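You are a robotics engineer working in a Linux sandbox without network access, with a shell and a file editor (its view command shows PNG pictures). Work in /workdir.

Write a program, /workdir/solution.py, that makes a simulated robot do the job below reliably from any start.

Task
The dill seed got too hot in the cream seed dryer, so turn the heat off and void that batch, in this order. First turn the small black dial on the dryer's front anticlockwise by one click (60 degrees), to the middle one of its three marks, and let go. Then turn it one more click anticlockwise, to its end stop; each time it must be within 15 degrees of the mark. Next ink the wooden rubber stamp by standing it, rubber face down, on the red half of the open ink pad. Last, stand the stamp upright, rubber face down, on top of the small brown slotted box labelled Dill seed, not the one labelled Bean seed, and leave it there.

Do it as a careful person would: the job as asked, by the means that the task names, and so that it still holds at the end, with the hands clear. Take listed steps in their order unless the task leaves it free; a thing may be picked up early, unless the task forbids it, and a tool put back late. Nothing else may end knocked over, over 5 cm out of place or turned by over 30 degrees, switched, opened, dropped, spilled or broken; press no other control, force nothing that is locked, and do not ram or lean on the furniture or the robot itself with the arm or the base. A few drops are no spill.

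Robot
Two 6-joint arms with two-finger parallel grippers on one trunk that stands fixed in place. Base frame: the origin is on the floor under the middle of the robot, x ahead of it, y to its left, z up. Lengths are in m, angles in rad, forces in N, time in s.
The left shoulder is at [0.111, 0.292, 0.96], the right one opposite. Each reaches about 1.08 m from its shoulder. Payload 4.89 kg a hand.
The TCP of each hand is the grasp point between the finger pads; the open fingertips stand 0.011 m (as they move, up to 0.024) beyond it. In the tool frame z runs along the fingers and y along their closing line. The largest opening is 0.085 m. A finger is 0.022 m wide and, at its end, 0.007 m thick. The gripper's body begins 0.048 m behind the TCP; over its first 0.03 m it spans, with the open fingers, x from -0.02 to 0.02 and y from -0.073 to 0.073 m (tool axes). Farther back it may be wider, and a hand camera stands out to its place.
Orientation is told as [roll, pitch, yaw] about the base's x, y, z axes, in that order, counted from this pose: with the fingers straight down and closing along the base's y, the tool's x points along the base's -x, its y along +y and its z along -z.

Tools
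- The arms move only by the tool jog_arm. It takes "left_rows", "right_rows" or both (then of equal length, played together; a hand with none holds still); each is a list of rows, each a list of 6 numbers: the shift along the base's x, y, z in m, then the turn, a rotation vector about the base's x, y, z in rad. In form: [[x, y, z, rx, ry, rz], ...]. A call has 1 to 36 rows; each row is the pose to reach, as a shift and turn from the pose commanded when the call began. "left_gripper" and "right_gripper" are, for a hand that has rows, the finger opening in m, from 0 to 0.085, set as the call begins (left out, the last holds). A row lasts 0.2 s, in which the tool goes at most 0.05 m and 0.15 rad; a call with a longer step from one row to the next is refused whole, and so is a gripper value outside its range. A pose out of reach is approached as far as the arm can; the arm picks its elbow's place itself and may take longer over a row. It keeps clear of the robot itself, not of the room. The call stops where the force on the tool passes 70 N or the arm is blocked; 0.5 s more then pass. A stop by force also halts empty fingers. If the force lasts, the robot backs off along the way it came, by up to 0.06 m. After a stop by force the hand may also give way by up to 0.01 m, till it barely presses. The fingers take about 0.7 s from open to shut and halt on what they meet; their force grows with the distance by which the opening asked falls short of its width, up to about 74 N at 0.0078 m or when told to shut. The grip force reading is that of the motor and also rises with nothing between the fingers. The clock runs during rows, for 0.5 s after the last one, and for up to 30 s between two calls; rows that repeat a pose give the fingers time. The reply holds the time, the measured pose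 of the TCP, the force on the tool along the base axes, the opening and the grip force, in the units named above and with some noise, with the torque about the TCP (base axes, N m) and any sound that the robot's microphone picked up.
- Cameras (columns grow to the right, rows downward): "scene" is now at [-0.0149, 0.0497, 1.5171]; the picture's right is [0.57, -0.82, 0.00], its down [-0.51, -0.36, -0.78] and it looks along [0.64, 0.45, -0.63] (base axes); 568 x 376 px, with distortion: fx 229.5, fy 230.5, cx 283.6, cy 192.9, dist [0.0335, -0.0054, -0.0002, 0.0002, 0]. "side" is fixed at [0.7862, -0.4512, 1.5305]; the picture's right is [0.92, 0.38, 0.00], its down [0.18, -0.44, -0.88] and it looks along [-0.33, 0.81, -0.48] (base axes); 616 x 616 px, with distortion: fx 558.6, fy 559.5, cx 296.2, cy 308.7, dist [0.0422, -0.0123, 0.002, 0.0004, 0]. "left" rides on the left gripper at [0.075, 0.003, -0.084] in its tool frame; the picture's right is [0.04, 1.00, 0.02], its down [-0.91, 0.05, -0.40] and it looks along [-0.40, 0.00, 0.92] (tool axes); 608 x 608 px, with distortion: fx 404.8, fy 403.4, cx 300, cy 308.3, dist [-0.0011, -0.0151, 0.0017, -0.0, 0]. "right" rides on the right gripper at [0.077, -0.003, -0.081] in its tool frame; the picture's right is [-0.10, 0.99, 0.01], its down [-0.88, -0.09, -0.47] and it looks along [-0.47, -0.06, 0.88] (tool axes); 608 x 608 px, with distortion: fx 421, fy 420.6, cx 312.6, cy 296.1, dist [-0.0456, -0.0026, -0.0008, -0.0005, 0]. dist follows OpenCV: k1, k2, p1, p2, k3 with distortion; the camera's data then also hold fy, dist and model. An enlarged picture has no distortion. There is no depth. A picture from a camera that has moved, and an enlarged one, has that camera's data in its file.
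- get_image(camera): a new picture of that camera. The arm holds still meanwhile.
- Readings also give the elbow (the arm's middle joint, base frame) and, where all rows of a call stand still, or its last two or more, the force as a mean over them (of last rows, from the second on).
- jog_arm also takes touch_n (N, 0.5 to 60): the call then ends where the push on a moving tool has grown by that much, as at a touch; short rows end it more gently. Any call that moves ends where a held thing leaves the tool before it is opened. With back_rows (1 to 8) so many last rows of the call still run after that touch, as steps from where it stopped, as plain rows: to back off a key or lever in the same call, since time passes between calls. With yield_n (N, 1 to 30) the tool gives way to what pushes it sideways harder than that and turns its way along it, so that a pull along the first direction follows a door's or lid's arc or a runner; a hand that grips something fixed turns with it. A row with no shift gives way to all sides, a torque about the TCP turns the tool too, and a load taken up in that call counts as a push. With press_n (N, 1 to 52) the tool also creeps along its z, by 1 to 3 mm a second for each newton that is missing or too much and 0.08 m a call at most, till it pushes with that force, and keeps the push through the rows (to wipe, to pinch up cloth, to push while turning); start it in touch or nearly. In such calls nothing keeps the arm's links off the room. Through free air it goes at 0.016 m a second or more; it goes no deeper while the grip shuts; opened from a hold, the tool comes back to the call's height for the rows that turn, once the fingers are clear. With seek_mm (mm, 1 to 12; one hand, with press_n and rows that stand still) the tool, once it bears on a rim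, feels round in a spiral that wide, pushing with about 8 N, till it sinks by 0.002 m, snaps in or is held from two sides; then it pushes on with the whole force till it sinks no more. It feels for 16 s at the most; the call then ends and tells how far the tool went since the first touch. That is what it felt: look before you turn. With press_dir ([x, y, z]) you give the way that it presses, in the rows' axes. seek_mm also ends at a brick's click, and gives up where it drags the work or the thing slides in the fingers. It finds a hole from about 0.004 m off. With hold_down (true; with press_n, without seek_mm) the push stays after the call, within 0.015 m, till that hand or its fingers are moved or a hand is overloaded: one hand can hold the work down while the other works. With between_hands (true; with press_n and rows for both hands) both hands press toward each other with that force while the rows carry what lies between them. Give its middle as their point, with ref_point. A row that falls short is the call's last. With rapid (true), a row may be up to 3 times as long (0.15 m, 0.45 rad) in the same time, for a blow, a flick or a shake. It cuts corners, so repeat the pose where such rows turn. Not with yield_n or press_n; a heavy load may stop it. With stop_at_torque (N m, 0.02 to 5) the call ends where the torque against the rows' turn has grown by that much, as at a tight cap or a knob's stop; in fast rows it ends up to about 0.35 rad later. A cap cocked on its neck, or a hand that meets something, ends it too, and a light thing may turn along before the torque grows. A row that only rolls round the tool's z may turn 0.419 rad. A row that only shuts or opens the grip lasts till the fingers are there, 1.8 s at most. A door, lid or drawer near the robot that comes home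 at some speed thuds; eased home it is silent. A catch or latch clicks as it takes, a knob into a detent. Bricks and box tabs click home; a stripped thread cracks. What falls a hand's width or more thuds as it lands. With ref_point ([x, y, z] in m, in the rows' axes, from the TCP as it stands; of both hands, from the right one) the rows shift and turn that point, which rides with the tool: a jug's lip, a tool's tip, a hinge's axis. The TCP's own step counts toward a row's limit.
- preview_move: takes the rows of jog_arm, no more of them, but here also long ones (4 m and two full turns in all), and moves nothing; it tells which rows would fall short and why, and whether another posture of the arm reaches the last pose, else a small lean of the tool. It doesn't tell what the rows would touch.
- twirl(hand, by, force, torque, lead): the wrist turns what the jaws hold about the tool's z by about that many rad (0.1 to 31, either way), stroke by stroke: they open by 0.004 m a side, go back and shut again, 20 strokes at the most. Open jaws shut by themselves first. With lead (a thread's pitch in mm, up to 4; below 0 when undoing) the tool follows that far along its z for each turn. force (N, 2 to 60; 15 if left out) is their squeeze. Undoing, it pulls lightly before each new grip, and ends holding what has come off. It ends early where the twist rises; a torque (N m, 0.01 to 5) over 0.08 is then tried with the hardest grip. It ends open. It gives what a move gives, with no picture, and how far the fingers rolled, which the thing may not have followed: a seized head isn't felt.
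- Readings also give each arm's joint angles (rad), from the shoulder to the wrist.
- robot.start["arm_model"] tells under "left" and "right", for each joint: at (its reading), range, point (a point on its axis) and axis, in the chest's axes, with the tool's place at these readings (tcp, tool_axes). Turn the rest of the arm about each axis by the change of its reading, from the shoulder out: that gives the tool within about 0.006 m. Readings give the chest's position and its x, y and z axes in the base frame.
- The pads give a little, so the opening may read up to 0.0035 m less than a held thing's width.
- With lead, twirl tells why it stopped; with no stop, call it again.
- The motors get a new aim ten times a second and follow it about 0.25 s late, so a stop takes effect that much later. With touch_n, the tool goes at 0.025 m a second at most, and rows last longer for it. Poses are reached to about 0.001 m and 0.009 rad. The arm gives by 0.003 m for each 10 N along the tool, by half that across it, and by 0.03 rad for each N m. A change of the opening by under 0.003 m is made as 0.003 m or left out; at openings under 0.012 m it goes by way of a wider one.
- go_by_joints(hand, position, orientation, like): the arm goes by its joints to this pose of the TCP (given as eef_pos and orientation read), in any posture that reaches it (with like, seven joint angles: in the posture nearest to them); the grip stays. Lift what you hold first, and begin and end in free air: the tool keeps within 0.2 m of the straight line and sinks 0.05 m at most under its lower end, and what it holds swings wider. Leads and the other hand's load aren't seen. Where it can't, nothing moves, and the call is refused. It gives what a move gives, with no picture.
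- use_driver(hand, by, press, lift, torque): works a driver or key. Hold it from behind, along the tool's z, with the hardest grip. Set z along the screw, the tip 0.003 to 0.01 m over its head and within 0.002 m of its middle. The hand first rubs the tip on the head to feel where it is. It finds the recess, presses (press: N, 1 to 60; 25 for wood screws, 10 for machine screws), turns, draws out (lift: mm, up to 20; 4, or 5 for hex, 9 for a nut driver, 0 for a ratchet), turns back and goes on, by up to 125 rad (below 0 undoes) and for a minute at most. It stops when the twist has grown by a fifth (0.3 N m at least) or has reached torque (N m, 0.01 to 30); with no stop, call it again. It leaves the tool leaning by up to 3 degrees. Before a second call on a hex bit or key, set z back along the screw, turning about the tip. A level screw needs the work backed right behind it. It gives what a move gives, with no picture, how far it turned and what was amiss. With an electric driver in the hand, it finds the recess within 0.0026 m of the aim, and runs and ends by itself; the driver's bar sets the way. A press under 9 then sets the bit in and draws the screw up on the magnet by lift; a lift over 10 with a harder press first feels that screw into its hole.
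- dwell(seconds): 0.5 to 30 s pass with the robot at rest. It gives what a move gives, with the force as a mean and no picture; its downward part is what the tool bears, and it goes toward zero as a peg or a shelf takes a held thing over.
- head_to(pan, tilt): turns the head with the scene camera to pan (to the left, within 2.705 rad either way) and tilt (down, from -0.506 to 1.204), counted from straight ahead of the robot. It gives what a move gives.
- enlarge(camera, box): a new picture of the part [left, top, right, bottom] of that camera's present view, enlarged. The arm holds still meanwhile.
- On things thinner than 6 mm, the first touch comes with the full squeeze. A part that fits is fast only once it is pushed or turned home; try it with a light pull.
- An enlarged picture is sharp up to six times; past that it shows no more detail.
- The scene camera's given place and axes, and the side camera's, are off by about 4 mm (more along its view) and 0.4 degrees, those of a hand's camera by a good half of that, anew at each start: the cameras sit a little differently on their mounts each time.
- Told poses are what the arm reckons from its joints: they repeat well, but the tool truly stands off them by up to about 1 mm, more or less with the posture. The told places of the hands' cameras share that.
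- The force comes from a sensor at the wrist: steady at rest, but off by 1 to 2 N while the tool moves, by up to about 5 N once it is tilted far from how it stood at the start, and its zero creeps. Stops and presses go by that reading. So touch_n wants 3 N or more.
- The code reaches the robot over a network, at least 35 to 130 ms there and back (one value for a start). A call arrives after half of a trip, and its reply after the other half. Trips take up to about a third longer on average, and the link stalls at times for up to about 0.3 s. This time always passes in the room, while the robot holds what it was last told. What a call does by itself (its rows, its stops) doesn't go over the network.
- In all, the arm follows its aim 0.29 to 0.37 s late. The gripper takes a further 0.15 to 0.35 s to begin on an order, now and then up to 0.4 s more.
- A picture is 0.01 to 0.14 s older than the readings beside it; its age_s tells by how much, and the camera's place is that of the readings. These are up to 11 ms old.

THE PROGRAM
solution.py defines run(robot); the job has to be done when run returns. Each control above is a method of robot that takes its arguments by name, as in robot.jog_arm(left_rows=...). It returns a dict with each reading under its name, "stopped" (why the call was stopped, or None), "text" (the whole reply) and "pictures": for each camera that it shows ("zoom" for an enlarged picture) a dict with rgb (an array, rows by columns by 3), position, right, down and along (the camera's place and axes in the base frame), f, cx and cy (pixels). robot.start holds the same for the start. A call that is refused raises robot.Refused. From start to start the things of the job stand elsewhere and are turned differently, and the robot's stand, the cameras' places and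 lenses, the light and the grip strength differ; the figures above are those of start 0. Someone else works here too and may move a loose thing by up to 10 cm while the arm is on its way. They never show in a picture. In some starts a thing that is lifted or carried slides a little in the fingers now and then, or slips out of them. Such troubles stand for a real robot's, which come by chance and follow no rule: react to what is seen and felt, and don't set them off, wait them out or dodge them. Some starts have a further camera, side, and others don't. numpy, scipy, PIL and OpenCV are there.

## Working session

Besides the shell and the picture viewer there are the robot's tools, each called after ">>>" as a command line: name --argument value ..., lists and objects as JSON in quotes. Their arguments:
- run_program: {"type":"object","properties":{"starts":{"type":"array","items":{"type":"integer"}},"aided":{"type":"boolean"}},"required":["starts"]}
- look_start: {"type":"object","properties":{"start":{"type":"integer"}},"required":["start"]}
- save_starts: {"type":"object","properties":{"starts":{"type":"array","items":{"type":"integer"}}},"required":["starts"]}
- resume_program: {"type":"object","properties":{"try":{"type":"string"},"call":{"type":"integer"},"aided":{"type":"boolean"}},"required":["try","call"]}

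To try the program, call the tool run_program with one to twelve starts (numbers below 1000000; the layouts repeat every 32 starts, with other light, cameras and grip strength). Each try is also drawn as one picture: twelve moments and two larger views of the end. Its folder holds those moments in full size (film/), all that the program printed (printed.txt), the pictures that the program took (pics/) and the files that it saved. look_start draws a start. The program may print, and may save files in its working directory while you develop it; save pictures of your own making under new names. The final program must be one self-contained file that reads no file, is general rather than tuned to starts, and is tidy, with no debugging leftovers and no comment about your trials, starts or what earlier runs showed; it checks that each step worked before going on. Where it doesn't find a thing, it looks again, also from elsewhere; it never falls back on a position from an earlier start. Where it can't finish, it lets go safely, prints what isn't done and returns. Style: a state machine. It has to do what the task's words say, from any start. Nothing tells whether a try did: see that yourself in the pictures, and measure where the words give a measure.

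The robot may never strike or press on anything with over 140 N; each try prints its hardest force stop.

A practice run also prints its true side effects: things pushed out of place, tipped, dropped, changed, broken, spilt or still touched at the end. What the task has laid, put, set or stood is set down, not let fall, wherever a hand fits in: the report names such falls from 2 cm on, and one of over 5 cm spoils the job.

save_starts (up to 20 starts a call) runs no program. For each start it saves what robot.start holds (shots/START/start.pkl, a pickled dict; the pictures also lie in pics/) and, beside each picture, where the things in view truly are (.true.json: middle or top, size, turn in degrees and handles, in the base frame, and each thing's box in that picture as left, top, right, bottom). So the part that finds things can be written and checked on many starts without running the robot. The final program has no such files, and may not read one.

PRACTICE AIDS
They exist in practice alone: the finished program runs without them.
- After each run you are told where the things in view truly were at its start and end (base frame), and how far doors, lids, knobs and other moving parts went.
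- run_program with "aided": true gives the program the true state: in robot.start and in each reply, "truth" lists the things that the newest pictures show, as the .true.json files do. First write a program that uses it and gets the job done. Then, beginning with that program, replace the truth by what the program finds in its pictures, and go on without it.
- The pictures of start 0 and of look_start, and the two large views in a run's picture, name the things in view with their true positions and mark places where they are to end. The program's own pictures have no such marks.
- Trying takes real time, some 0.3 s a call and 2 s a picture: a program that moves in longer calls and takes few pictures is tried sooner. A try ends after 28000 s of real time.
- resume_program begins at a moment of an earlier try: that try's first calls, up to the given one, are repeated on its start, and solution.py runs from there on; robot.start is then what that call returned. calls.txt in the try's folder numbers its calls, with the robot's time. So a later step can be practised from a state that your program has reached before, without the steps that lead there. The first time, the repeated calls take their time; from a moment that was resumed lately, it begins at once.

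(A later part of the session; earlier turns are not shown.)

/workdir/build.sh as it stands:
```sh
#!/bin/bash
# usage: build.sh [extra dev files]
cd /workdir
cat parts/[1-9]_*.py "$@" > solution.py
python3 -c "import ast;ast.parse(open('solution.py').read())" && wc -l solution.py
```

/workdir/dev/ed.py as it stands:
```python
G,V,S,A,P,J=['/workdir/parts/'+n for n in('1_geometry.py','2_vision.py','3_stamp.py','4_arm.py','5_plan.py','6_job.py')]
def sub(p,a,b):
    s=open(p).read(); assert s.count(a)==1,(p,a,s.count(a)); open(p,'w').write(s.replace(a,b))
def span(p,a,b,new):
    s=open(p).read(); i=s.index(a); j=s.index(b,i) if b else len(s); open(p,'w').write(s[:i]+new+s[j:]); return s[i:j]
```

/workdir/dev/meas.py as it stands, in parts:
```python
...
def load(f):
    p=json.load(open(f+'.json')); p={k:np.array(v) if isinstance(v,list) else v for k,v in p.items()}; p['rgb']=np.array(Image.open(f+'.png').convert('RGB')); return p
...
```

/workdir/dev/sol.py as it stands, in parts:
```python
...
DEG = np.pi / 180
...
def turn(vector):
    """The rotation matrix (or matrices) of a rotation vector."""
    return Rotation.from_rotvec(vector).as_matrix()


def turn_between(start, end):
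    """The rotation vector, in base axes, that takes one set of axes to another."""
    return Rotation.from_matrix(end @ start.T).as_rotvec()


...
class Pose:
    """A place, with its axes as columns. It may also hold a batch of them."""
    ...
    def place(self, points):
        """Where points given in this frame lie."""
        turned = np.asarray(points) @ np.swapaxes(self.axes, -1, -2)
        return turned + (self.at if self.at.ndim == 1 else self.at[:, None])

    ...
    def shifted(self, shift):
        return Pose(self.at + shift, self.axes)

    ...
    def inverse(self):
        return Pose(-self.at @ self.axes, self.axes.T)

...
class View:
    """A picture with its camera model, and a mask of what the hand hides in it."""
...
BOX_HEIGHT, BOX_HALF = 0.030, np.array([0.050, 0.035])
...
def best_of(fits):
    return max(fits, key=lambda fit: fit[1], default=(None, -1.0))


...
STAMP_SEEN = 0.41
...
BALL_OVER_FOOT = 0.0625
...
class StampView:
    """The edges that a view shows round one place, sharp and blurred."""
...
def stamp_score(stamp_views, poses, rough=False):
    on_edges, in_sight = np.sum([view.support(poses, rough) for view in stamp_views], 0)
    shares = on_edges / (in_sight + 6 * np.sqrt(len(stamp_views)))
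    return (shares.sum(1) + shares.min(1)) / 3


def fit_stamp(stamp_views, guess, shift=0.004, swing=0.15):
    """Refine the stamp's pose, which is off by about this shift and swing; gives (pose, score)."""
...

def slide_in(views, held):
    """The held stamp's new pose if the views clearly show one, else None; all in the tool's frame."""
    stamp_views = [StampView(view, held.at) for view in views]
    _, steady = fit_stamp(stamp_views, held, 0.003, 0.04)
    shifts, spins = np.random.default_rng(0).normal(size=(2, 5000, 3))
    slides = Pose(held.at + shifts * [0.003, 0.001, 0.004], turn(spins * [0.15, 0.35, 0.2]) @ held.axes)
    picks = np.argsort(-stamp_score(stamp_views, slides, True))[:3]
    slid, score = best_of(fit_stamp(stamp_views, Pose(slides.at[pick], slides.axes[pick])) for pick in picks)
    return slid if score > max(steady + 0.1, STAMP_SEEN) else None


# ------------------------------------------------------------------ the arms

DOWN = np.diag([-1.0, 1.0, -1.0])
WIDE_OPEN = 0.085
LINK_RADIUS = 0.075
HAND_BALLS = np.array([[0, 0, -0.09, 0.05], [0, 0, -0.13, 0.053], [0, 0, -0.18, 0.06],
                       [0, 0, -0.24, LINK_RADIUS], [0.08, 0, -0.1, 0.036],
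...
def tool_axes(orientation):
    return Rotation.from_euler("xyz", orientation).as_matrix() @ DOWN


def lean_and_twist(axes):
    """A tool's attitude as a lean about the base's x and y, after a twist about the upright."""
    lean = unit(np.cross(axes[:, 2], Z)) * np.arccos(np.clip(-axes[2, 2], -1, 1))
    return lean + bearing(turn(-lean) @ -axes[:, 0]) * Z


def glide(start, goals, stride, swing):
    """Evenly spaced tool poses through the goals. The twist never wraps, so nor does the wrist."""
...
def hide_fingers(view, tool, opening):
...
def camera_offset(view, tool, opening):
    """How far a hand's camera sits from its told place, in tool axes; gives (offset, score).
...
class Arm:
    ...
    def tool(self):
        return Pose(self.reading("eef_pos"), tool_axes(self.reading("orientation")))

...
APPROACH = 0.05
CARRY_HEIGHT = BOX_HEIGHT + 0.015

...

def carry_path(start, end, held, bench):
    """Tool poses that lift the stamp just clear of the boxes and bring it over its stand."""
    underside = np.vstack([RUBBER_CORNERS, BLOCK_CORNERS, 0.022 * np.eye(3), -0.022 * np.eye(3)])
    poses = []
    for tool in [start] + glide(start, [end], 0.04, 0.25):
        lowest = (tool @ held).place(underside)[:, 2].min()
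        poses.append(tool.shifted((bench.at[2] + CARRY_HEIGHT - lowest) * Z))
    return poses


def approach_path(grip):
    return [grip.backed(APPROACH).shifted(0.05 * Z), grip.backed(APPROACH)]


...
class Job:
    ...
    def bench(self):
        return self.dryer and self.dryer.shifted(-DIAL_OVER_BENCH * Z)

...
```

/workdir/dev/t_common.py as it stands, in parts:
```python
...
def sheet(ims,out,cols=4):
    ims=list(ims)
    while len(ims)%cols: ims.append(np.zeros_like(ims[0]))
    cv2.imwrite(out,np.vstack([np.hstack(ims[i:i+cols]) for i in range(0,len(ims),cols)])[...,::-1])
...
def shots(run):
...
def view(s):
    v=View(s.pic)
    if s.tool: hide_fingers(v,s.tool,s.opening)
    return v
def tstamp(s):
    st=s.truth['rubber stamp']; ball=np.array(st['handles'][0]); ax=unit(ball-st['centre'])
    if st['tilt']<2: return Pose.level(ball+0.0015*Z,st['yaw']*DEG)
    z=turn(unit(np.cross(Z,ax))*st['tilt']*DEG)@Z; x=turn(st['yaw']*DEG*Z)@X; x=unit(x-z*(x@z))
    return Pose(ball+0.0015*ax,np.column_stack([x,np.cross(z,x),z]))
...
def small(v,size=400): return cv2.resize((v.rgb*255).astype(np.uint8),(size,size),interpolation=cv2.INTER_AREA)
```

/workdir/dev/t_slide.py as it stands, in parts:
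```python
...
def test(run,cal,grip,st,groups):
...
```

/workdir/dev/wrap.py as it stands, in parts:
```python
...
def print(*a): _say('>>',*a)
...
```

View /workdir/runs/011_start70/film.png

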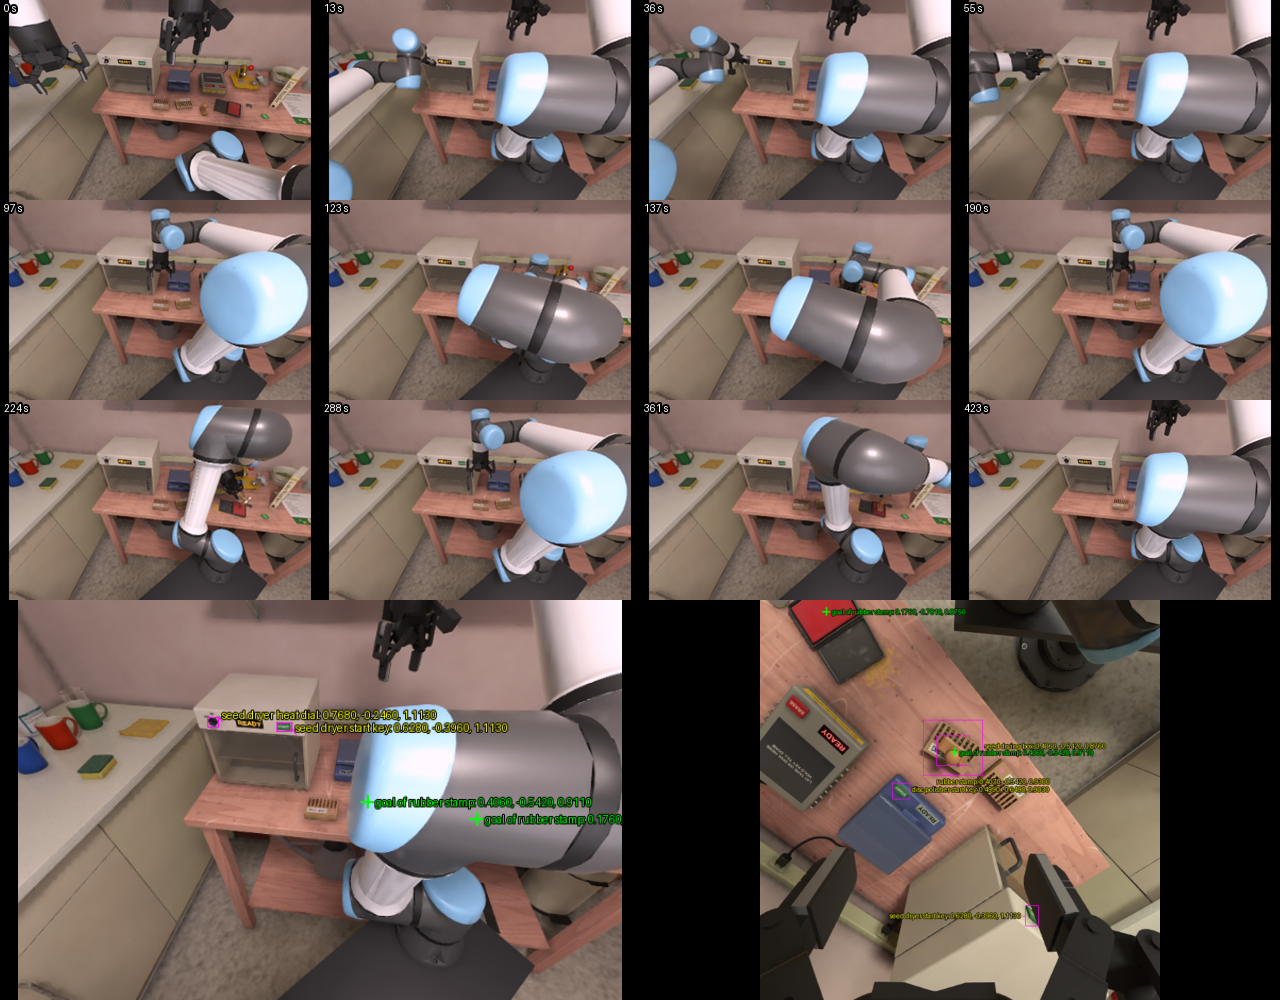

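```bash
cd /workdir/dev && cat > t6.py <<'EOF'
from t_common import *
S=shots('011_start70')
ims=[]
for i in [74,80,82,86,90,97]:
    if i in S:
        s=S[i]; ims.append(small(view(s),420)); st=s.now.get('rubber stamp'); p=s.now.get('ink pad')
        print(i,s.state,s.opening,st and (st['centre'],st['tilt'],st['yaw']),p and (p['top'],p['yaw']))
sheet(ims,'/workdir/pics/s70.png',3)
L=pickle.load(open('/workdir/runs/011_start70/log.pkl','rb'))
for i in range(82,96):
    n,k,r,st=L[i]
    if 'right_eef_pos' in r: print(i,n,st,len(k.get('right_rows',[])),r['right_eef_pos'],np.round(lean_and_twist(tool_axes(r['right_orientation']))/DEG),r['right_opening'],r['right_ft_force'],r['right_moment'],(r['stopped'] or '')[:60])
s=S[86]; print('fit at belief:')
v=view(s); 
tool83=Pose(np.array(L[83][2]['right_eef_pos']),tool_axes(L[83][2]['right_orientation']))
held=tool83.inverse()@tstamp(S[82]); print(fit_stamp([StampView(v,(s.tool@held).at)],s.tool@held,0.003,0.04)[1])
print('true',fit_stamp([StampView(v,tstamp(s).at)],tstamp(s))[1])
EOF
OMP_NUM_THREADS=1 python3 t6.py
```

```text
74 check_stamp 0.0851 ([0.297, -0.639, 0.876], 89, -44.0) ([0.192, -0.76, 0.875], -60.0)
80 pick_stamp 0.0525 ([0.297, -0.639, 0.876], 89, -44.0) ([0.192, -0.76, 0.875], -60.0)
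82 pick_stamp 0.0525 ([0.297, -0.639, 0.876], 89, -44.0) ([0.192, -0.76, 0.875], -60.0)
86 check_load 0.0296 ([0.186, -0.766, 0.97], 67, -88.0) ([0.176, -0.782, 0.875], -60.0)
90 stand_stamp 0.0296 ([0.186, -0.765, 0.919], 67, -88.0) ([0.176, -0.782, 0.875], -60.0)
97 survey_bench 0.0851 ([0.246, -0.75, 0.904], 0, -69.0) ([0.176, -0.78, 0.875], -59.0)
83 jog_arm pick_stamp 3 [0.278, -0.6584, 0.8881] [ 20. -20.  45.] 0.0312 [0.0, 0.1, -1.5] [0.05, -0.08, -0.03] 
84 jog_arm carry_stamp 36 [0.2075, -0.7558, 0.9763] [ 8. 54. -4.] 0.0296 [2.4, -1.6, 0.4] [0.14, 0.09, -0.17] 
85 jog_arm carry_stamp 4 [0.2024, -0.763, 0.9742] [ 8. 59. -8.] 0.0296 [3.0, -1.9, -1.0] [0.14, 0.3, -0.18] 
87 jog_arm stand_stamp 4 [0.2017, -0.7624, 0.9742] [ 8. 59. -7.] 0.0296 [3.1, -2.2, -1.0] [0.16, 0.29, -0.23] 
88 jog_arm stand_stamp 36 [0.2013, -0.7623, 0.9241] [ 8. 59. -8.] 0.0296 [1.8, -2.2, -1.3] [0.19, 0.22, -0.26] 
89 jog_arm stand_stamp 3 [0.2027, -0.7622, 0.9229] [ 8. 59. -7.] 0.0296 [2.4, -1.7, -0.9] [0.14, 0.21, -0.18] 
91 jog_arm withdraw 36 [0.2377, -0.7148, 0.9788] [13. 23. 17.] 0.0203 [1.9, -2.1, 0.1] [0.28, 0.25, -0.07] stopped in row 20 (right hand): the held thing left the tool
92 jog_arm withdraw 3 [0.2374, -0.7148, 0.9789] [13. 23. 17.] 0.0525 [1.6, -2.2, -0.2] [0.3, 0.23, -0.07] 
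93 jog_arm withdraw 7 [0.2567, -0.7255, 1.0233] [13. 23. 17.] 0.0525 [1.9, -1.5, -0.8] [0.21, 0.31, -0.04] 
94 jog_arm withdraw 6 [0.2213, -0.691, 1.1521] [13. 23. 17.] 0.0525 [2.0, -1.1, -0.3] [0.16, 0.3, -0.01] 
95 jog_arm withdraw 9 [0.3799, -0.5489, 1.2999] [0. 0. 0.] 0.0851 [0.9, -0.3, 0.3] [0.05, 0.14, -0.02] 
fit at belief:
0.18637794298644
true 0.6237298801996688
```

View /workdir/pics/s70.png

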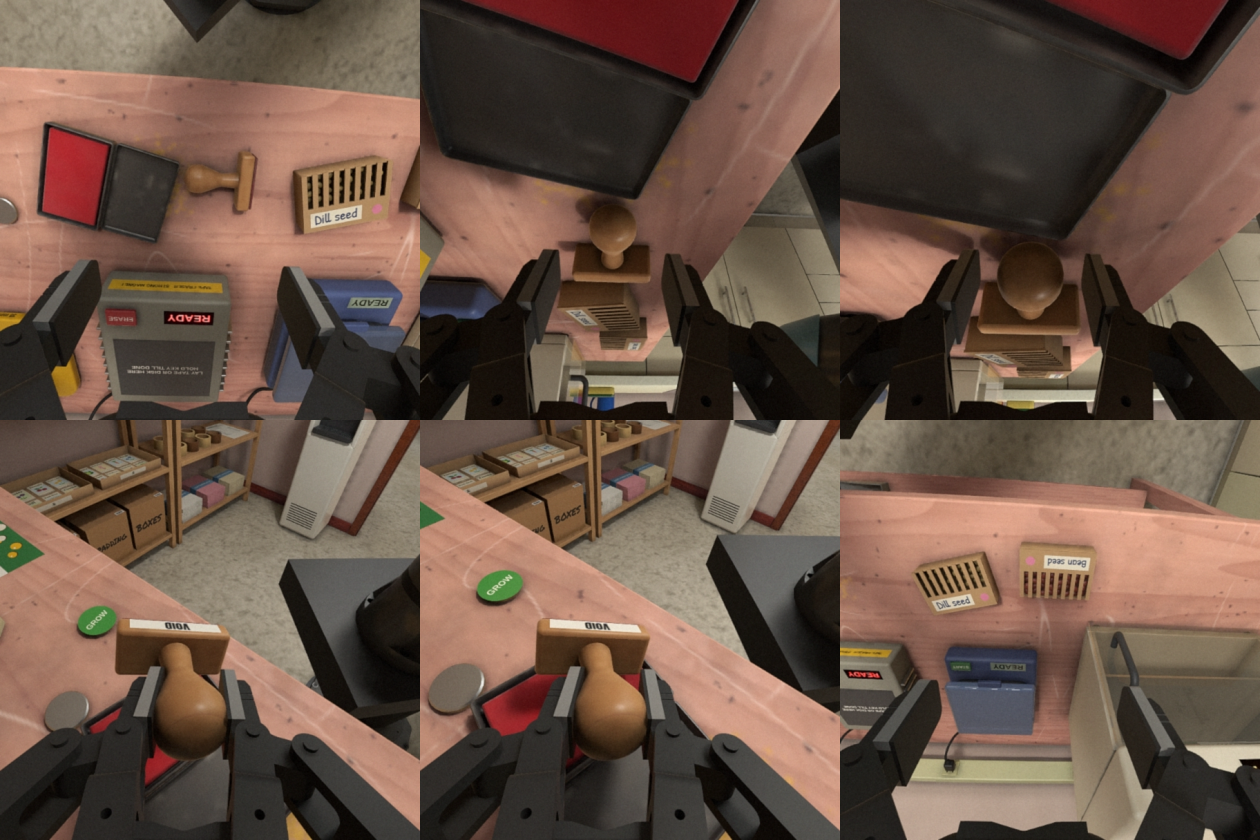

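```bash
cd /workdir && for s in 64 67 79; do echo "=== $s"; sed -n '/TIP/,$p' runs/011_start$s/trace.txt | grep -E "slide_in|plan_pick|>>|stop:" | cut -c1-130; done; cat dev/t_slide.py; cat dev/t_lying.py; cat dev/t_plan.py
```

```text
=== 64
>> TIP dir -41
   stop: stopped in row 6 (left hand): the force on the tool changed by as much as was asked; the c
>> Setback in CARRY_STAMP: the stamp has slipped out of the fingers
    plan_pick #78 ('left', [-1.0, 28.0, 2.0]) 0.1s
    slide_in #85 ('SLID', 'err [4.8, 6.1, -3.9] tilt 21/23 dyaw -0') 0.7s
    slide_in #87 ('SLID', 'err [7.0, 3.2, -3.6] tilt 22/23 dyaw -1') 1.5s
    slide_in #89 ('SLID', 'err [2.7, 7.2, -3.8] tilt 21/23 dyaw -1') 2.2s
>> The stamp has slid in the fingers.
    slide_in #91 ('steady', 'err [4.1, 5.9, -6.0] tilt 0/2 dyaw -1') 0.8s
   stop: stopped in row 28 (left hand): the force on the tool changed by as much as was asked; the 
>> Done: ink the stamp on the pad.
    plan_pick #103 ('left', [0.0, 0.0, 67.0]) 0.6s
    slide_in #110 ('SLID', 'err [-1.3, -1.1, -1.0] tilt 6/5 dyaw -0') 0.8s
    slide_in #112 ('SLID', 'err [-0.1, 0.2, -2.7] tilt 7/5 dyaw -3') 1.4s
    slide_in #114 ('SLID', 'err [-0.5, -0.3, -2.4] tilt 7/5 dyaw -2') 2.5s
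>> The stamp has slid in the fingers.
    slide_in #116 ('steady', 'err [-0.5, 0.0, -2.7] tilt 4/2 dyaw -1') 0.8s
    slide_in #118 ('steady', 'err [-0.3, 0.2, -2.3] tilt 0/2 dyaw -2') 0.7s
   stop: stopped in row 14 (left hand): the force on the tool changed by as much as was asked; the 
>> Done: stand the stamp on the Dill seed box.
>> The job is done.
=== 67
>> TIP dir -55
   stop: stopped in row 6 (right hand): the force on the tool changed by as much as was asked; the 
>> Setback in CARRY_STAMP: the stamp has slipped out of the fingers
    plan_pick #81 ('right', [20.0, 16.0, -51.0]) 0.1s
    slide_in #88 ('steady', 'err [-1.3, 1.5, -1.4] tilt 20/23 dyaw 1') 0.8s
    slide_in #90 ('steady', 'err [0.3, -0.2, -2.4] tilt 0/5 dyaw 0') 0.8s
   stop: stopped in row 24 (right hand): the force on the tool changed by as much as was asked; the
    plan_pick #101 ('right', [0.0, -0.0, -44.0]) 0.6s
    slide_in #108 ('steady', 'err [-0.8, 0.2, -0.0] tilt 0/0 dyaw 1') 0.7s
   stop: stopped in row 25 (right hand): the force on the tool changed by as much as was asked; the
>> Done: ink the stamp on the pad.
    plan_pick #120 ('right', [0.0, -0.0, -2.0]) 0.6s
    slide_in #127 ('steady', 'err [-0.8, 0.1, -1.2] tilt 0/0 dyaw 0') 0.7s
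    slide_in #129 ('steady', 'err [0.1, 0.3, -0.5] tilt 0/0 dyaw -0') 0.7s
    slide_in #131 ('steady', 'err [-0.1, 1.0, -0.9] tilt 0/1 dyaw 0') 0.7s
   stop: stopped in row 14 (right hand): the force on the tool changed by as much as was asked; the
>> Done: stand the stamp on the Dill seed box.
>> The job is done.
=== 79
>> TIP dir 77
   stop: stopped in row 5 (right hand): the force on the tool changed by as much as was asked; the 
>> Setback in CARRY_STAMP: the stamp has slipped out of the fingers
    plan_pick #78 ('right', [-11.0, 4.0, -109.0]) 0.2s
    plan_pick #92 ('right', [-26.0, 9.0, 71.0]) 0.1s
    slide_in #100 ('steady', 'err [-1.3, 0.1, -2.4] tilt 20/20 dyaw -1') 0.8s
   stop: stopped in row 25 (right hand): the force on the tool changed by as much as was asked; the
>> Done: ink the stamp on the pad.
    plan_pick #111 ('right', [0.0, -0.0, -17.0]) 0.5s
    slide_in #118 ('steady', 'err [0.2, 0.8, -0.7] tilt 0/0 dyaw -1') 0.7s
    slide_in #120 ('steady', 'err [0.6, -0.4, -0.6] tilt 0/0 dyaw -1') 0.7s
    slide_in #122 ('steady', 'err [0.1, 0.1, -0.7] tilt 0/0 dyaw -1') 0.7s
   stop: stopped in row 14 (right hand): the force on the tool changed by as much as was asked; the
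>> Done: stand the stamp on the Dill seed box.
>> The job is done.
from t_common import *
def test(run,cal,grip,st,groups):
    S=shots(run); s=S[cal]; off,_=camera_offset(View(s.pic),s.tool,s.opening)
    def vw(s):
        v=View(s.pic); v.camera=v.camera.shifted(s.tool.axes@off); hide_fingers(v,s.tool,s.opening); v.camera=s.tool.inverse()@v.camera; return v
    held=S[grip].tool.inverse()@(st or tstamp(S[grip])); held.at[1]=0
    d=lambda p:(p.at*1000,turn_between(held.axes,p.axes)/DEG)
    for g in groups:
        p=slide_in([vw(S[i]) for i in g],held)
        print(run,g,*(d(p) if p else['steady']),'| true',*(d(S[g[-1]].tool.inverse()@tstamp(S[g[-1]])) if st is None else['-']))
test('009_start71',65,69,Pose.level([0.811,-0.215,0.933],83*DEG),[[72],[74],[77],[80],[83],[77,80],[83,74],[77,80,83]])
test('008_start47',45,49,None,[[52],[54],[54,58],[54,58,62]])
test('007_start1',65,69,Pose.level([0.685,-0.185,0.942],106*DEG),[[72],[78],[100],[100,104],[128]])
from t_plan import *
rng=np.random.default_rng(int(sys.argv[1])); ok=n=0
for s in range(int(sys.argv[1]),20,2):
  for rep in range(3):
    j=setup(s,False); j.todo=j.todo[2+rep%2:]
    a,b=j.tops[Step.INK].at,j.tops[Step.VOID].at
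    while 1:
        tilt,spin=[(90,90),(90,90),(108,0)][rng.integers(3)]; h=rng.uniform(-180,180)
        at=a+(b-a)*rng.uniform(0.1,0.9)+rng.normal(size=3)*0.03; at[2]=j.bench.at[2]+BALL_RADIUS
        ax=j.bench.axes@turn(h*DEG*Z)@turn(tilt*DEG*Y)@turn(spin*DEG*Z); st=Pose(at+0.04*ax[:,2]*[1,1,0],ax)
        R=j.room; R.blocks=R.blocks[1:]
        if R.gaps(st.at)>0.017 and R.gaps(st.place(BLOCK_CORNERS)).min()>0.003 and j.bench.local(st.at)[0]>-0.16: break
    j.stamp=st; t=time.time(); n+=1
    try: r=transfer(j); ok+=1
    except Setback as e: r=f'NONE {time.time()-t:.0f}s'
    print(s,tilt,f'h{h:.0f} x{j.bench.local(st.at)[0]*1000:.0f} gap{R.gaps(st.at)*1000:.0f}',r,flush=True)
print(ok,n)
from t_common import *
def orientation_of(axes): return Rotation.from_matrix(axes @ DOWN).as_euler('xyz')
class Fake:
    class Refused(Exception): pass
    def __init__(s,st):
        s.start=st; s.r=dict(st); s.k={h:Linkage(st,h) for h in('left','right')}
    def jog_arm(s,**k):
        h='left' if 'left_rows' in k else 'right'; r=s.r=dict(s.r); L=s.k[h]
        t=Pose(np.array(r[h+'_eef_pos']),tool_axes(r[h+'_orientation'])); q=np.array(r[h+'_joint angles']); prev=np.zeros(6)
        for row in k[h+'_rows']:
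            row=np.array(row); assert length(row[:3]-prev[:3])<=0.05 and length(turn_between(turn(prev[3:]),turn(row[3:])))<=0.15; prev=row
            p=Pose(t.at+row[:3],turn(row[3:])@t.axes); a=L.solve(q[L.used],p,False)
            if a is None: print('   !unreachable',h,p.at*1000,q); break
            q[L.used]=a; r[h+'_eef_pos']=p.at; r[h+'_orientation']=orientation_of(p.axes)
        r[h+'_joint angles']=q
        if h+'_gripper' in k: r[h+'_opening']=k[h+'_gripper']
        return r
def things(s):
    out=[]
    for c in['side','scene','left','right']: out+=json.load(open(f'/workdir/shots/{s}/pics/000_{c}.true.json'))['things']
    return out
def setup(s,verbose=True):
    st=pickle.load(open(f'/workdir/shots/{s}/start.pkl','rb')); tr=things(s)
    j=Job(Fake(st)); j.dryer=true_dryer(tr)
    looks=j.choose_dial_arm(); msg=[s,round(j.dryer.yaw/DEG),j.arm.side,round(j.slant/DEG)]
    j.arm.move(*looks); j.arm.move(*[j.at_dial(a*DEG) for a in range(60,-61,-10)],j.at_dial(-60*DEG,0.04)); j.park(j.arm)
    for a in j.arms: a.look=lambda a=a: a.side[0]
    j.work_with(min(j.arms, key=lambda arm: length(arm.rest.at - j.bench.place([0, -0.58, 0]))))
    msg+=[''.join(v) for m,v in itertools.islice(j.bench_views(),4 if verbose else 1)]
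    if verbose: j.park(j.arm); j.work_with(min(j.arms, key=lambda arm: length(arm.rest.at - j.bench.place([0, -0.58, 0])))); next(j.bench_views())
    p=T(tr,'pad')[0]; j.tops[Step.INK]=Pose.level(p['top'],p['yaw']*DEG)
    b=[b for b in T(tr,'drying box') if abs(j.bench.local(b['centre'])[1]+0.325)>0.01][0]; j.tops[Step.VOID]=Pose.level(np.array(b['centre'])+0.015*Z,b['yaw']*DEG)
    j.other_boxes=[j.bench@Pose.level([-0.086,-0.325,0.03],-90*DEG)]
    p=T(tr,'stamp')[0]; j.stamp=Pose.level(np.array(p['handles'][0])+0.0015*Z,p['yaw']*DEG)
    if verbose: print(*msg,nviews(j,j.other_boxes[0].at,0.2),nviews(j,j.tops[Step.VOID].at,0.2),end=' | ')
    return j
def nviews(j,p,d): return len(list(itertools.islice(j.views_of(p,d),3)))
def transfer(j):
    j.arm.look=lambda: 0
    for a in j.arms: a.look=lambda: 0
    n=nviews(j,j.stamp.at*[1,1,0]+(j.bench.at[2]+0.05)*Z,0.15); t=time.time()
    plan=plan_pick(j.arms,j.stamp,j.target,j.bench,j.room)
    if plan is None: return f'{n} NONE {time.time()-t:.1f}s'
    arm,grip=plan; j.work_with(arm); arm.move(*approach_path(grip),grip,opening=0.031)
    held=grip.inverse()@j.stamp; path,end=plan_carry(arm,held,j.target,j.bench,j.room)
    arm.move(*path,end,end.backed(APPROACH)); j.stamp=end@held
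    o=lambda p:np.round(lean_and_twist(j.bench.axes.T@p.axes)/DEG).astype(int).tolist()
    return f'{n} {arm.side[0]} {o(grip)}>{o(end)} d{held.at[2]*1000:.0f} {time.time()-t:.1f}s'
if __name__=='__main__':
  for s in range(20):
    try:
        j=setup(s); j.todo=j.todo[2:]
        for _ in range(2): print(transfer(j),end=' | '); j.todo.pop(0)
        print(nviews(j,j.stamp.at*[1,1,0]+(j.bench.at[2]+0.05)*Z,0.15)); j.park(j.arm)
    except Setback as e: print('SETBACK',e)
```

```bash
cd /workdir/dev && python3 - <<'EOF'
from ed import *
span(S,'def slide_in(views, held):',None,'''def slide_in(views, held):
    """The held stamp's new pose if the views clearly show one, else None; all in the tool's frame."""
    stamp_views = [StampView(view, held.at) for view in views]
    _, steady = fit_stamp(stamp_views, held, 0.003, 0.04)
    random = np.random.default_rng(0)
    for width in (1, 2, 3, 4):
        shifts, spins = random.normal(size=(2, 5000, 3))
        slides = Pose(held.at + shifts * [0.003 * width, 0.001, 0.004 * width],
                      turn(spins * [0.15, 0.35 * width, 0.2]) @ held.axes)
        picks = np.argsort(-stamp_score(stamp_views, slides, True))[:3]
        slid, score = best_of(fit_stamp(stamp_views, Pose(slides.at[i], slides.axes[i])) for i in picks)
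        if max(score, steady) > STAMP_SEEN:
            return slid if score > steady + 0.1 else None
    return None


''')
span(P,'def carry_path(start, end, held, bench):','def approach_path','''def carry_path(start, end, held, bench):
    """Tool poses that bring the stamp over its stand, clear of the boxes however it hangs."""
    height = bench.at[2] + CARRY_HEIGHT + BALL_OVER_FOOT
    return [tool.shifted((height - tool.place(held.at)[2]) * Z)
            for tool in [start] + glide(start, [end], 0.04, 0.25)]


''')
sub(P,'CARRY_HEIGHT = BOX_HEIGHT + 0.015','CARRY_HEIGHT = BOX_HEIGHT + 0.016')
EOF
cat >> t_slide.py <<'EOF'
t=time.time()
test('011_start70',78,82,None,[[86],[90],[86,90]])
test('011_start64',78,82,None,[[85],[85,87,89]])
print(time.time()-t)
EOF
OMP_NUM_THREADS=1 python3 t_slide.py
```

```text
009_start71 [72] steady | true -
009_start71 [74] steady | true -
009_start71 [77] steady | true -
009_start71 [80] steady | true -
009_start71 [83] steady | true -
009_start71 [77, 80] [-3.   0.5 13.6] [-1.1 -6.4 -1.3] | true -
009_start71 [83, 74] steady | true -
009_start71 [77, 80, 83] steady | true -
008_start47 [52] [-2.2  0.5 -5.3] [-12.9  -3.7  -6.9] | true [-2.7 -0.9 -7.9] [-12.9  -0.8  -7.5]
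008_start47 [54] [-0.9  0.3 -7.1] [-12.9  -3.9  -6.3] | true [-2.7 -0.3 -7.6] [-13.   -0.3  -5.1]
008_start47 [54, 58] [-1.   0.4 -7.1] [-12.7  -3.9  -6.8] | true [-2.4 -0.6 -7.6] [-13.4   0.3  -5.2]
008_start47 [54, 58, 62] [-1.6  0.4 -6.7] [-12.8  -4.   -6.7] | true [-3.  -0.1 -7.6] [-11.8  -1.3  -5.1]
007_start1 [72] steady | true -
007_start1 [78] [-1.1  0.8  9.8] [7.2 1.3 1.9] | true -
007_start1 [100] [-3.8 -0.3 16.2] [10.8 -2.4  1.7] | true -
007_start1 [100, 104] [-1.2  0.2  9.8] [10.6 -2.   0.8] | true -
007_start1 [128] [-3.1 -0.5 10.9] [15.1  2.4  2.6] | true -
011_start70 [86] [10.9 -1.1 18.7] [ 9.5 36.1  8.4] | true [ 2.2  0.9 -6.9] [17.7 68.   4.5]
011_start70 [90] [-6.9  1.6 11.2] [13.4 58.3 10.4] | true [ 2.6  1.  -6.8] [17.5 68.   4.5]
011_start70 [86, 90] [-7.6  1.2 12.9] [13.5 58.4  9.7] | true [ 2.6  1.  -6.8] [17.5 68.   4.5]
011_start64 [85] [-5.2 -0.  20.7] [  1.6 -35.3  -1.3] | true [-1.4 -0.1 12.7] [ -1.7 -36.9  -2.5]
011_start64 [85, 87, 89] [-4.4 -0.2 19.6] [  2.1 -36.3  -0.2] | true [-1.6  0.7 13. ] [ -0.8 -37.8  -3.3]
10.734674215316772
```

```bash
cd /workdir/dev && grep -n "def slide_in" -A 16 ../parts/3_stamp.py && grep -n "def carry_path" -A 6 ../parts/5_plan.py && cat > t7.py <<'EOF'
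from t_common import *
def test(run,cal,grip,groups):
    S=shots(run); s=S[cal]; off,_=camera_offset(View(s.pic),s.tool,s.opening)
    def vw(s):
        v=View(s.pic); v.camera=v.camera.shifted(s.tool.axes@off); hide_fingers(v,s.tool,s.opening); v.camera=s.tool.inverse()@v.camera; return v
    held=S[grip].tool.inverse()@tstamp(S[grip]); held.at[1]=0
    d=lambda p:(p.at*1000,turn_between(held.axes,p.axes)/DEG)
    for g in groups:
        sv=[StampView(vw(S[i]),held.at) for i in g]
        tr=S[g[-1]].tool.inverse()@tstamp(S[g[-1]]); p,sc=fit_stamp(sv,tr); print(run,g,'true',*d(tr),'->',*d(p),round(sc,2))
        random=np.random.default_rng(0)
        for width in (1,2,3,4):
            shifts, spins = random.normal(size=(2, 5000, 3))
            slides = Pose(held.at + shifts * [0.003 * width, 0.001, 0.004 * width], turn(spins * [0.15, 0.35 * width, 0.2]) @ held.axes)
            for i in np.argsort(-stamp_score(sv, slides, True))[:3]:
                p,a=fit_stamp(sv,Pose(slides.at[i],slides.axes[i])); q,b=fit_stamp(sv,p,0.008,0.25); q,b=fit_stamp(sv,q)
                print('  w',width,*d(p),round(a,2),'  again',*d(q),round(b,2))
test('011_start70',78,82,[[86],[86,90]])
test('011_start64',78,82,[[85,87,89]])
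EOF
OMP_NUM_THREADS=1 python3 t7.py
```

```text
206:def slide_in(views, held):
207-    """The held stamp's new pose if the views clearly show one, else None; all in the tool's frame."""
208-    stamp_views = [StampView(view, held.at) for view in views]
209-    _, steady = fit_stamp(stamp_views, held, 0.003, 0.04)
210-    random = np.random.default_rng(0)
211-    for width in (1, 2, 3, 4):
212-        shifts, spins = random.normal(size=(2, 5000, 3))
213-        slides = Pose(held.at + shifts * [0.003 * width, 0.001, 0.004 * width],
214-                      turn(spins * [0.15, 0.35 * width, 0.2]) @ held.axes)
215-        picks = np.argsort(-stamp_score(stamp_views, slides, True))[:3]
216-        slid, score = best_of(fit_stamp(stamp_views, Pose(slides.at[i], slides.axes[i])) for i in picks)
217-        if max(score, steady) > STAMP_SEEN:
218-            return slid if score > steady + 0.1 else None
219-    return None
220-
221-
34:def carry_path(start, end, held, bench):
35-    """Tool poses that bring the stamp over its stand, clear of the boxes however it hangs."""
36-    height = bench.at[2] + CARRY_HEIGHT + BALL_OVER_FOOT
37-    return [tool.shifted((height - tool.place(held.at)[2]) * Z)
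38-            for tool in [start] + glide(start, [end], 0.04, 0.25)]
39-
40-
011_start70 [86] true [ 2.2  0.9 -6.9] [17.7 68.   4.5] -> [ 3.8 -0.1 -5.3] [10.6 64.  14. ] 0.65
  w 1 [10.9 -1.1 18.7] [ 9.5 36.1  8.4] 0.41   again [12.7 -1.1 15.9] [10.3 36.1  7.3] 0.42
  w 1 [-5.3  0.1 10.7] [-9.3  4.3 -7.7] 0.31   again [-4.6  0.3 10.1] [-12.5   3.7  -6.9] 0.32
  w 1 [-4.9  0.2 10.4] [-13.1   3.6  -6.8] 0.31   again [-8.4 -0.2 17.2] [-8.6 14.3 -6.2] 0.34
  w 2 [-6.5 -0.4 11.3] [12.1 58.2  7.6] 0.48   again [-8.  -0.  13.4] [12.3 58.6  8.5] 0.49
  w 2 [-5.9 -0.5 11. ] [ 9.6 60.5 13.1] 0.5   again [-6.6 -0.5 11.5] [12.  58.1  7.7] 0.48
  w 2 [-5.3 -0.4  9.8] [12.1 57.7  7.5] 0.47   again [-6.9 -0.5 11.9] [12.  58.1  7.8] 0.49
  w 3 [18.  -0.4  4.1] [-1.6 15.8  8.9] 0.4   again [19.2 -0.4  2. ] [ 0.1 16.5  7.4] 0.41
  w 3 [-5.8 -0.5 10.4] [ 9.7 60.6 13.6] 0.49   again [-7.6  0.3 12.6] [12.4 58.4  9.8] 0.49
  w 3 [-9.2  0.3 14.6] [12.6 59.1  8.9] 0.48   again [-8.1 -0.  13.5] [12.4 58.6  8.4] 0.49
  w 4 [-5.9 -0.4 10.4] [12.1 58.   7.5] 0.47   again [-8.  -0.1 13.4] [12.4 58.6  8.4] 0.49
  w 4 [21.1 -0.3 -2.4] [11.7 36.4 10. ] 0.51   again [21.  -0.3 -2.2] [11.8 36.4  9.9] 0.52
  w 4 [19.6  0.6  2.5] [ 1.2 15.8  8.2] 0.4   again [20.   0.3  0.8] [-1.8 16.6  3.9] 0.4
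011_start70 [86, 90] true [ 2.6  1.  -6.8] [17.5 68.   4.5] -> [ 4.1  0.3 -5.3] [15.1 60.   5.8] 0.54
  w 1 [-2.7 -1.2  6.9] [ 2.7  5.8 -3.6] 0.36   again [-3.3 -1.   7.5] [ 19.    4.4 -14.2] 0.41
  w 1 [-2.4 -0.9  7.2] [-3.2 16.  30.3] 0.35   again [-3.9 -0.1  8.4] [-3.7 16.  29.6] 0.35
  w 1 [-4.8 -0.9 10.2] [-10.5   4.4 -11.5] 0.35   again [-4.5 -0.9  9.6] [-10.9   4.6 -11.5] 0.36
  w 2 [-7.6  1.2 12.9] [13.5 58.4  9.7] 0.52   again [-8.1  1.1 13.6] [13.3 58.3 10.1] 0.53
  w 2 [-6.  -0.6 11.6] [11.6 56.9  8.2] 0.52   again [-7.7  1.  13. ] [13.3 58.5  9.6] 0.53
  w 2 [-4.9 -0.5 10. ] [11.8 56.7  8. ] 0.51   again [-8.2  1.2 13.6] [13.3 58.4 10.1] 0.53
  w 3 [18.7 -0.5  3. ] [-7.  15.8  5.3] 0.42   again [20.4  0.6  1.6] [-8.4 15.1 -1.3] 0.44
  w 3 [-7.6  1.3 12.8] [13.6 58.4 10. ] 0.5   again [-8.   1.2 13.5] [13.5 58.4  9.9] 0.53
  w 3 [-9.1  1.1 14.6] [13.2 58.9 10.1] 0.52   again [-8.2  1.2 13.7] [13.3 58.4 10.2] 0.53
  w 4 [21.2 -0.4 -2. ] [11.8 36.2  9.8] 0.54   again [21.  -0.3 -1.5] [12.2 36.4  9.5] 0.55
  w 4 [-5.8 -0.4 10.6] [11.8 57.6  7.4] 0.51   again [-7.8  1.7 12.2] [13.8 58.9 10.4] 0.53
  w 4 [18.9 -0.1  3. ] [-1.2 15.8  4.3] 0.44   again [19.9 -0.3  0.8] [-8.2 16.2  2.1] 0.44
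011_start64 [85, 87, 89] true [-1.6  0.7 13. ] [ -0.8 -37.8  -3.3] -> [-3.7 -0.1 18.8] [  2.2 -37.2  -0.2] 0.53
  w 1 [-4.2 -0.2 19.7] [ -1.5 -35.6  -3.2] 0.54   again [-6.6  0.  22. ] [  2.4 -33.8  -0.6] 0.57
  w 1 [-3.3 -0.1 18.6] [ -1.4 -36.6  -3.4] 0.51   again [-6.7  0.  22.1] [  2.4 -33.7  -0.7] 0.57
  w 1 [-4.4 -0.2 19.6] [  2.1 -36.3  -0.2] 0.55   again [-6.6  0.  22. ] [  2.5 -33.7  -0.6] 0.57
  w 2 [-3.8 -0.1 19. ] [  2.2 -37.1  -0.2] 0.54   again [-6.4  0.  21.8] [  2.5 -34.   -0.5] 0.57
  w 2 [-3.8 -0.  19. ] [  2.3 -37.1  -0.1] 0.53   again [-6.5 -0.  21.9] [  2.4 -33.9  -0.6] 0.57
  w 2 [-6.6  0.1 22.1] [  2.7 -33.9  -0.5] 0.56   again [-7.7  0.  23.3] [  2.7 -30.6   0. ] 0.57
  w 3 [-4.6 -0.2 19.9] [  2.  -36.3  -0.2] 0.55   again [-6.5  0.  21.9] [  2.4 -34.   -0.5] 0.57
  w 3 [-3.9 -2.2 31.1] [ -4.3 -40.9  -1.9] 0.39   again [-11.8  -0.1  39.4] [  2.3 -34.1  -0.5] 0.54
  w 3 [-7.9  0.1 23.6] [  3.  -30.2   0.1] 0.55   again [-7.7 -0.1 23.4] [  2.2 -30.7  -0.3] 0.57
  w 4 [-7.9 -0.1 23.7] [  2.3 -30.4  -0.1] 0.57   again [-7.6 -0.  23.3] [  2.5 -30.7  -0.1] 0.57
  w 4 [-6.7  1.6 37.9] [ -13.9 -112.7    8.5] 0.36   again [-12.7  -0.4  44.9] [ -15.4 -112.7    8.7] 0.39
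  w 4 [-2.4 -0.  17.5] [  2.4 -38.9  -0. ] 0.5   again [-6.5  0.  21.9] [  2.5 -33.9  -0.5] 0.57
```

```bash
cd /workdir/dev && python3 - <<'EOF'
from ed import *
span(S,'def slide_in(views, held):',None,'''def slide_in(views, held):
    """The held stamp's new pose if the views clearly show one, else None; all in the tool's frame."""
    stamp_views = [StampView(view, held.at) for view in views]
    _, steady = fit_stamp(stamp_views, held, 0.003, 0.04)
    shifts, spins = np.random.default_rng(0).normal(size=(2, 5000, 3))
    slides = Pose(held.at + shifts * [0.003, 0.001, 0.004], turn(spins * [0.15, 0.35, 0.2]) @ held.axes)
    picks = np.argsort(-stamp_score(stamp_views, slides, True))[:3]
    slid, score = best_of(fit_stamp(stamp_views, Pose(slides.at[i], slides.axes[i])) for i in picks)
    return slid if score > max(steady + 0.1, STAMP_SEEN) else None


''')
EOF
cd /workdir && ./build.sh && awk 'length>105{print FILENAME":"FNR": "length": "$0}' parts/*.py; python3 - <<'EOF'
import ast,re,collections
src=open('/workdir/solution.py').read(); t=ast.parse(src)
names=set()
for n in ast.walk(t):
    if isinstance(n,(ast.FunctionDef,ast.ClassDef)): names.add(n.name)
    if isinstance(n,ast.Name) and isinstance(n.ctx,ast.Store): names.add(n.id)
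    if isinstance(n,ast.Attribute) and isinstance(n.ctx,ast.Store): names.add(n.attr)
c=collections.Counter(re.findall(r'\w+',src))
print('used once:',[n for n in names if c[n]==1 and c[n.upper()]<2])
EOF
grep -n "#" solution.py | grep -v -- "-----"
```

```text
1395 solution.py
parts/4_arm.py:38: 112:             poses.append(Pose(here.at + part * (there.at - here.at), turn([*lean, 0]) @ turn(twist * Z) @ DOWN))
parts/4_arm.py:70: 112:         pixels, ahead = (view.project(tool.place(part - offsets[:, None])) for part in (points, points + steps))
parts/4_arm.py:133: 110:         for point, axis, spin in zip(self.points, self.axes, turn(self.axes * (angles - self.zero)[:, None])):
parts/6_job.py:57: 110:         print("Not done: " + "; ".join(step.value for step in self.todo) if self.todo else "The job is done.")
parts/6_job.py:119: 109:         self.work_with(min(self.arms, key=lambda arm: length(arm.rest.at - self.bench.place([0, -0.58, 0]))))
parts/6_job.py:282: 111:                 arm.follow(glide(arm.tool, [arm.tool.shifted(self.dryer.axes @ [-0.05, 0, rise])], 0.04, 0.13))
parts/6_job.py:349: 111:         return [self.at_dial(0, 0.1, 50 * DEG)] + [self.at_dial(angle * DEG, 0.045) for angle in (-20, 25, 60)]
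parts/6_job.py:409: 107:         """Find the top for the stamp again; gives whether it is seen. A box elsewhere has to read Dill."""
parts/6_job.py:418: 112:             if self.inking or length(top.at - self.target.at) < 0.04 or self.label_in(views[-1], top) == "Dill":
used once: ['__matmul__']
209:        self.marks = marks  # parts in sight, and what a match counts for at each
268:# The dryer's frame lies where the dial's axis meets the front: x into the dryer, z up.
269:# Dial angles count clockwise from straight up, which is about that x.
433:# The stamp's frame lies at the middle of its ball: z away from the rubber, x along the block.
441:HANDLE_CONES = np.array([[[14.3, -7], [7.2, -26]], [[7.2, -26], [8.9, -42]]]) * MM  # radius, z
654:                       [-0.045, 0, -0.105, 0.034]])  # x, y, z and radius, with a margin
658:                      [[11, 2.3, -37.5], [11, 6.5, -37.5]]]) * MM  # from the tip of a finger's inside
735:    # These count from the bench's top under the dial, in the dryer's axes.
809:        self.camera_fit = np.zeros(3), 0.55  # the best (offset, score) so far
890:AROUND_BALL, ON_BALL = 0.052, 0.020  # openings
1002:        self.arms = [Arm(robot, "left"), Arm(robot, "right")]  # the first is at work
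1005:        self.tops = {}  # where the stamp is to stand, by step
1008:        self.held = None  # the stamp's pose in the tool's frame, while it is in the hand
1173:            return State.STAND_STAMP  # the camera can't see below, so the touch has to tell
```

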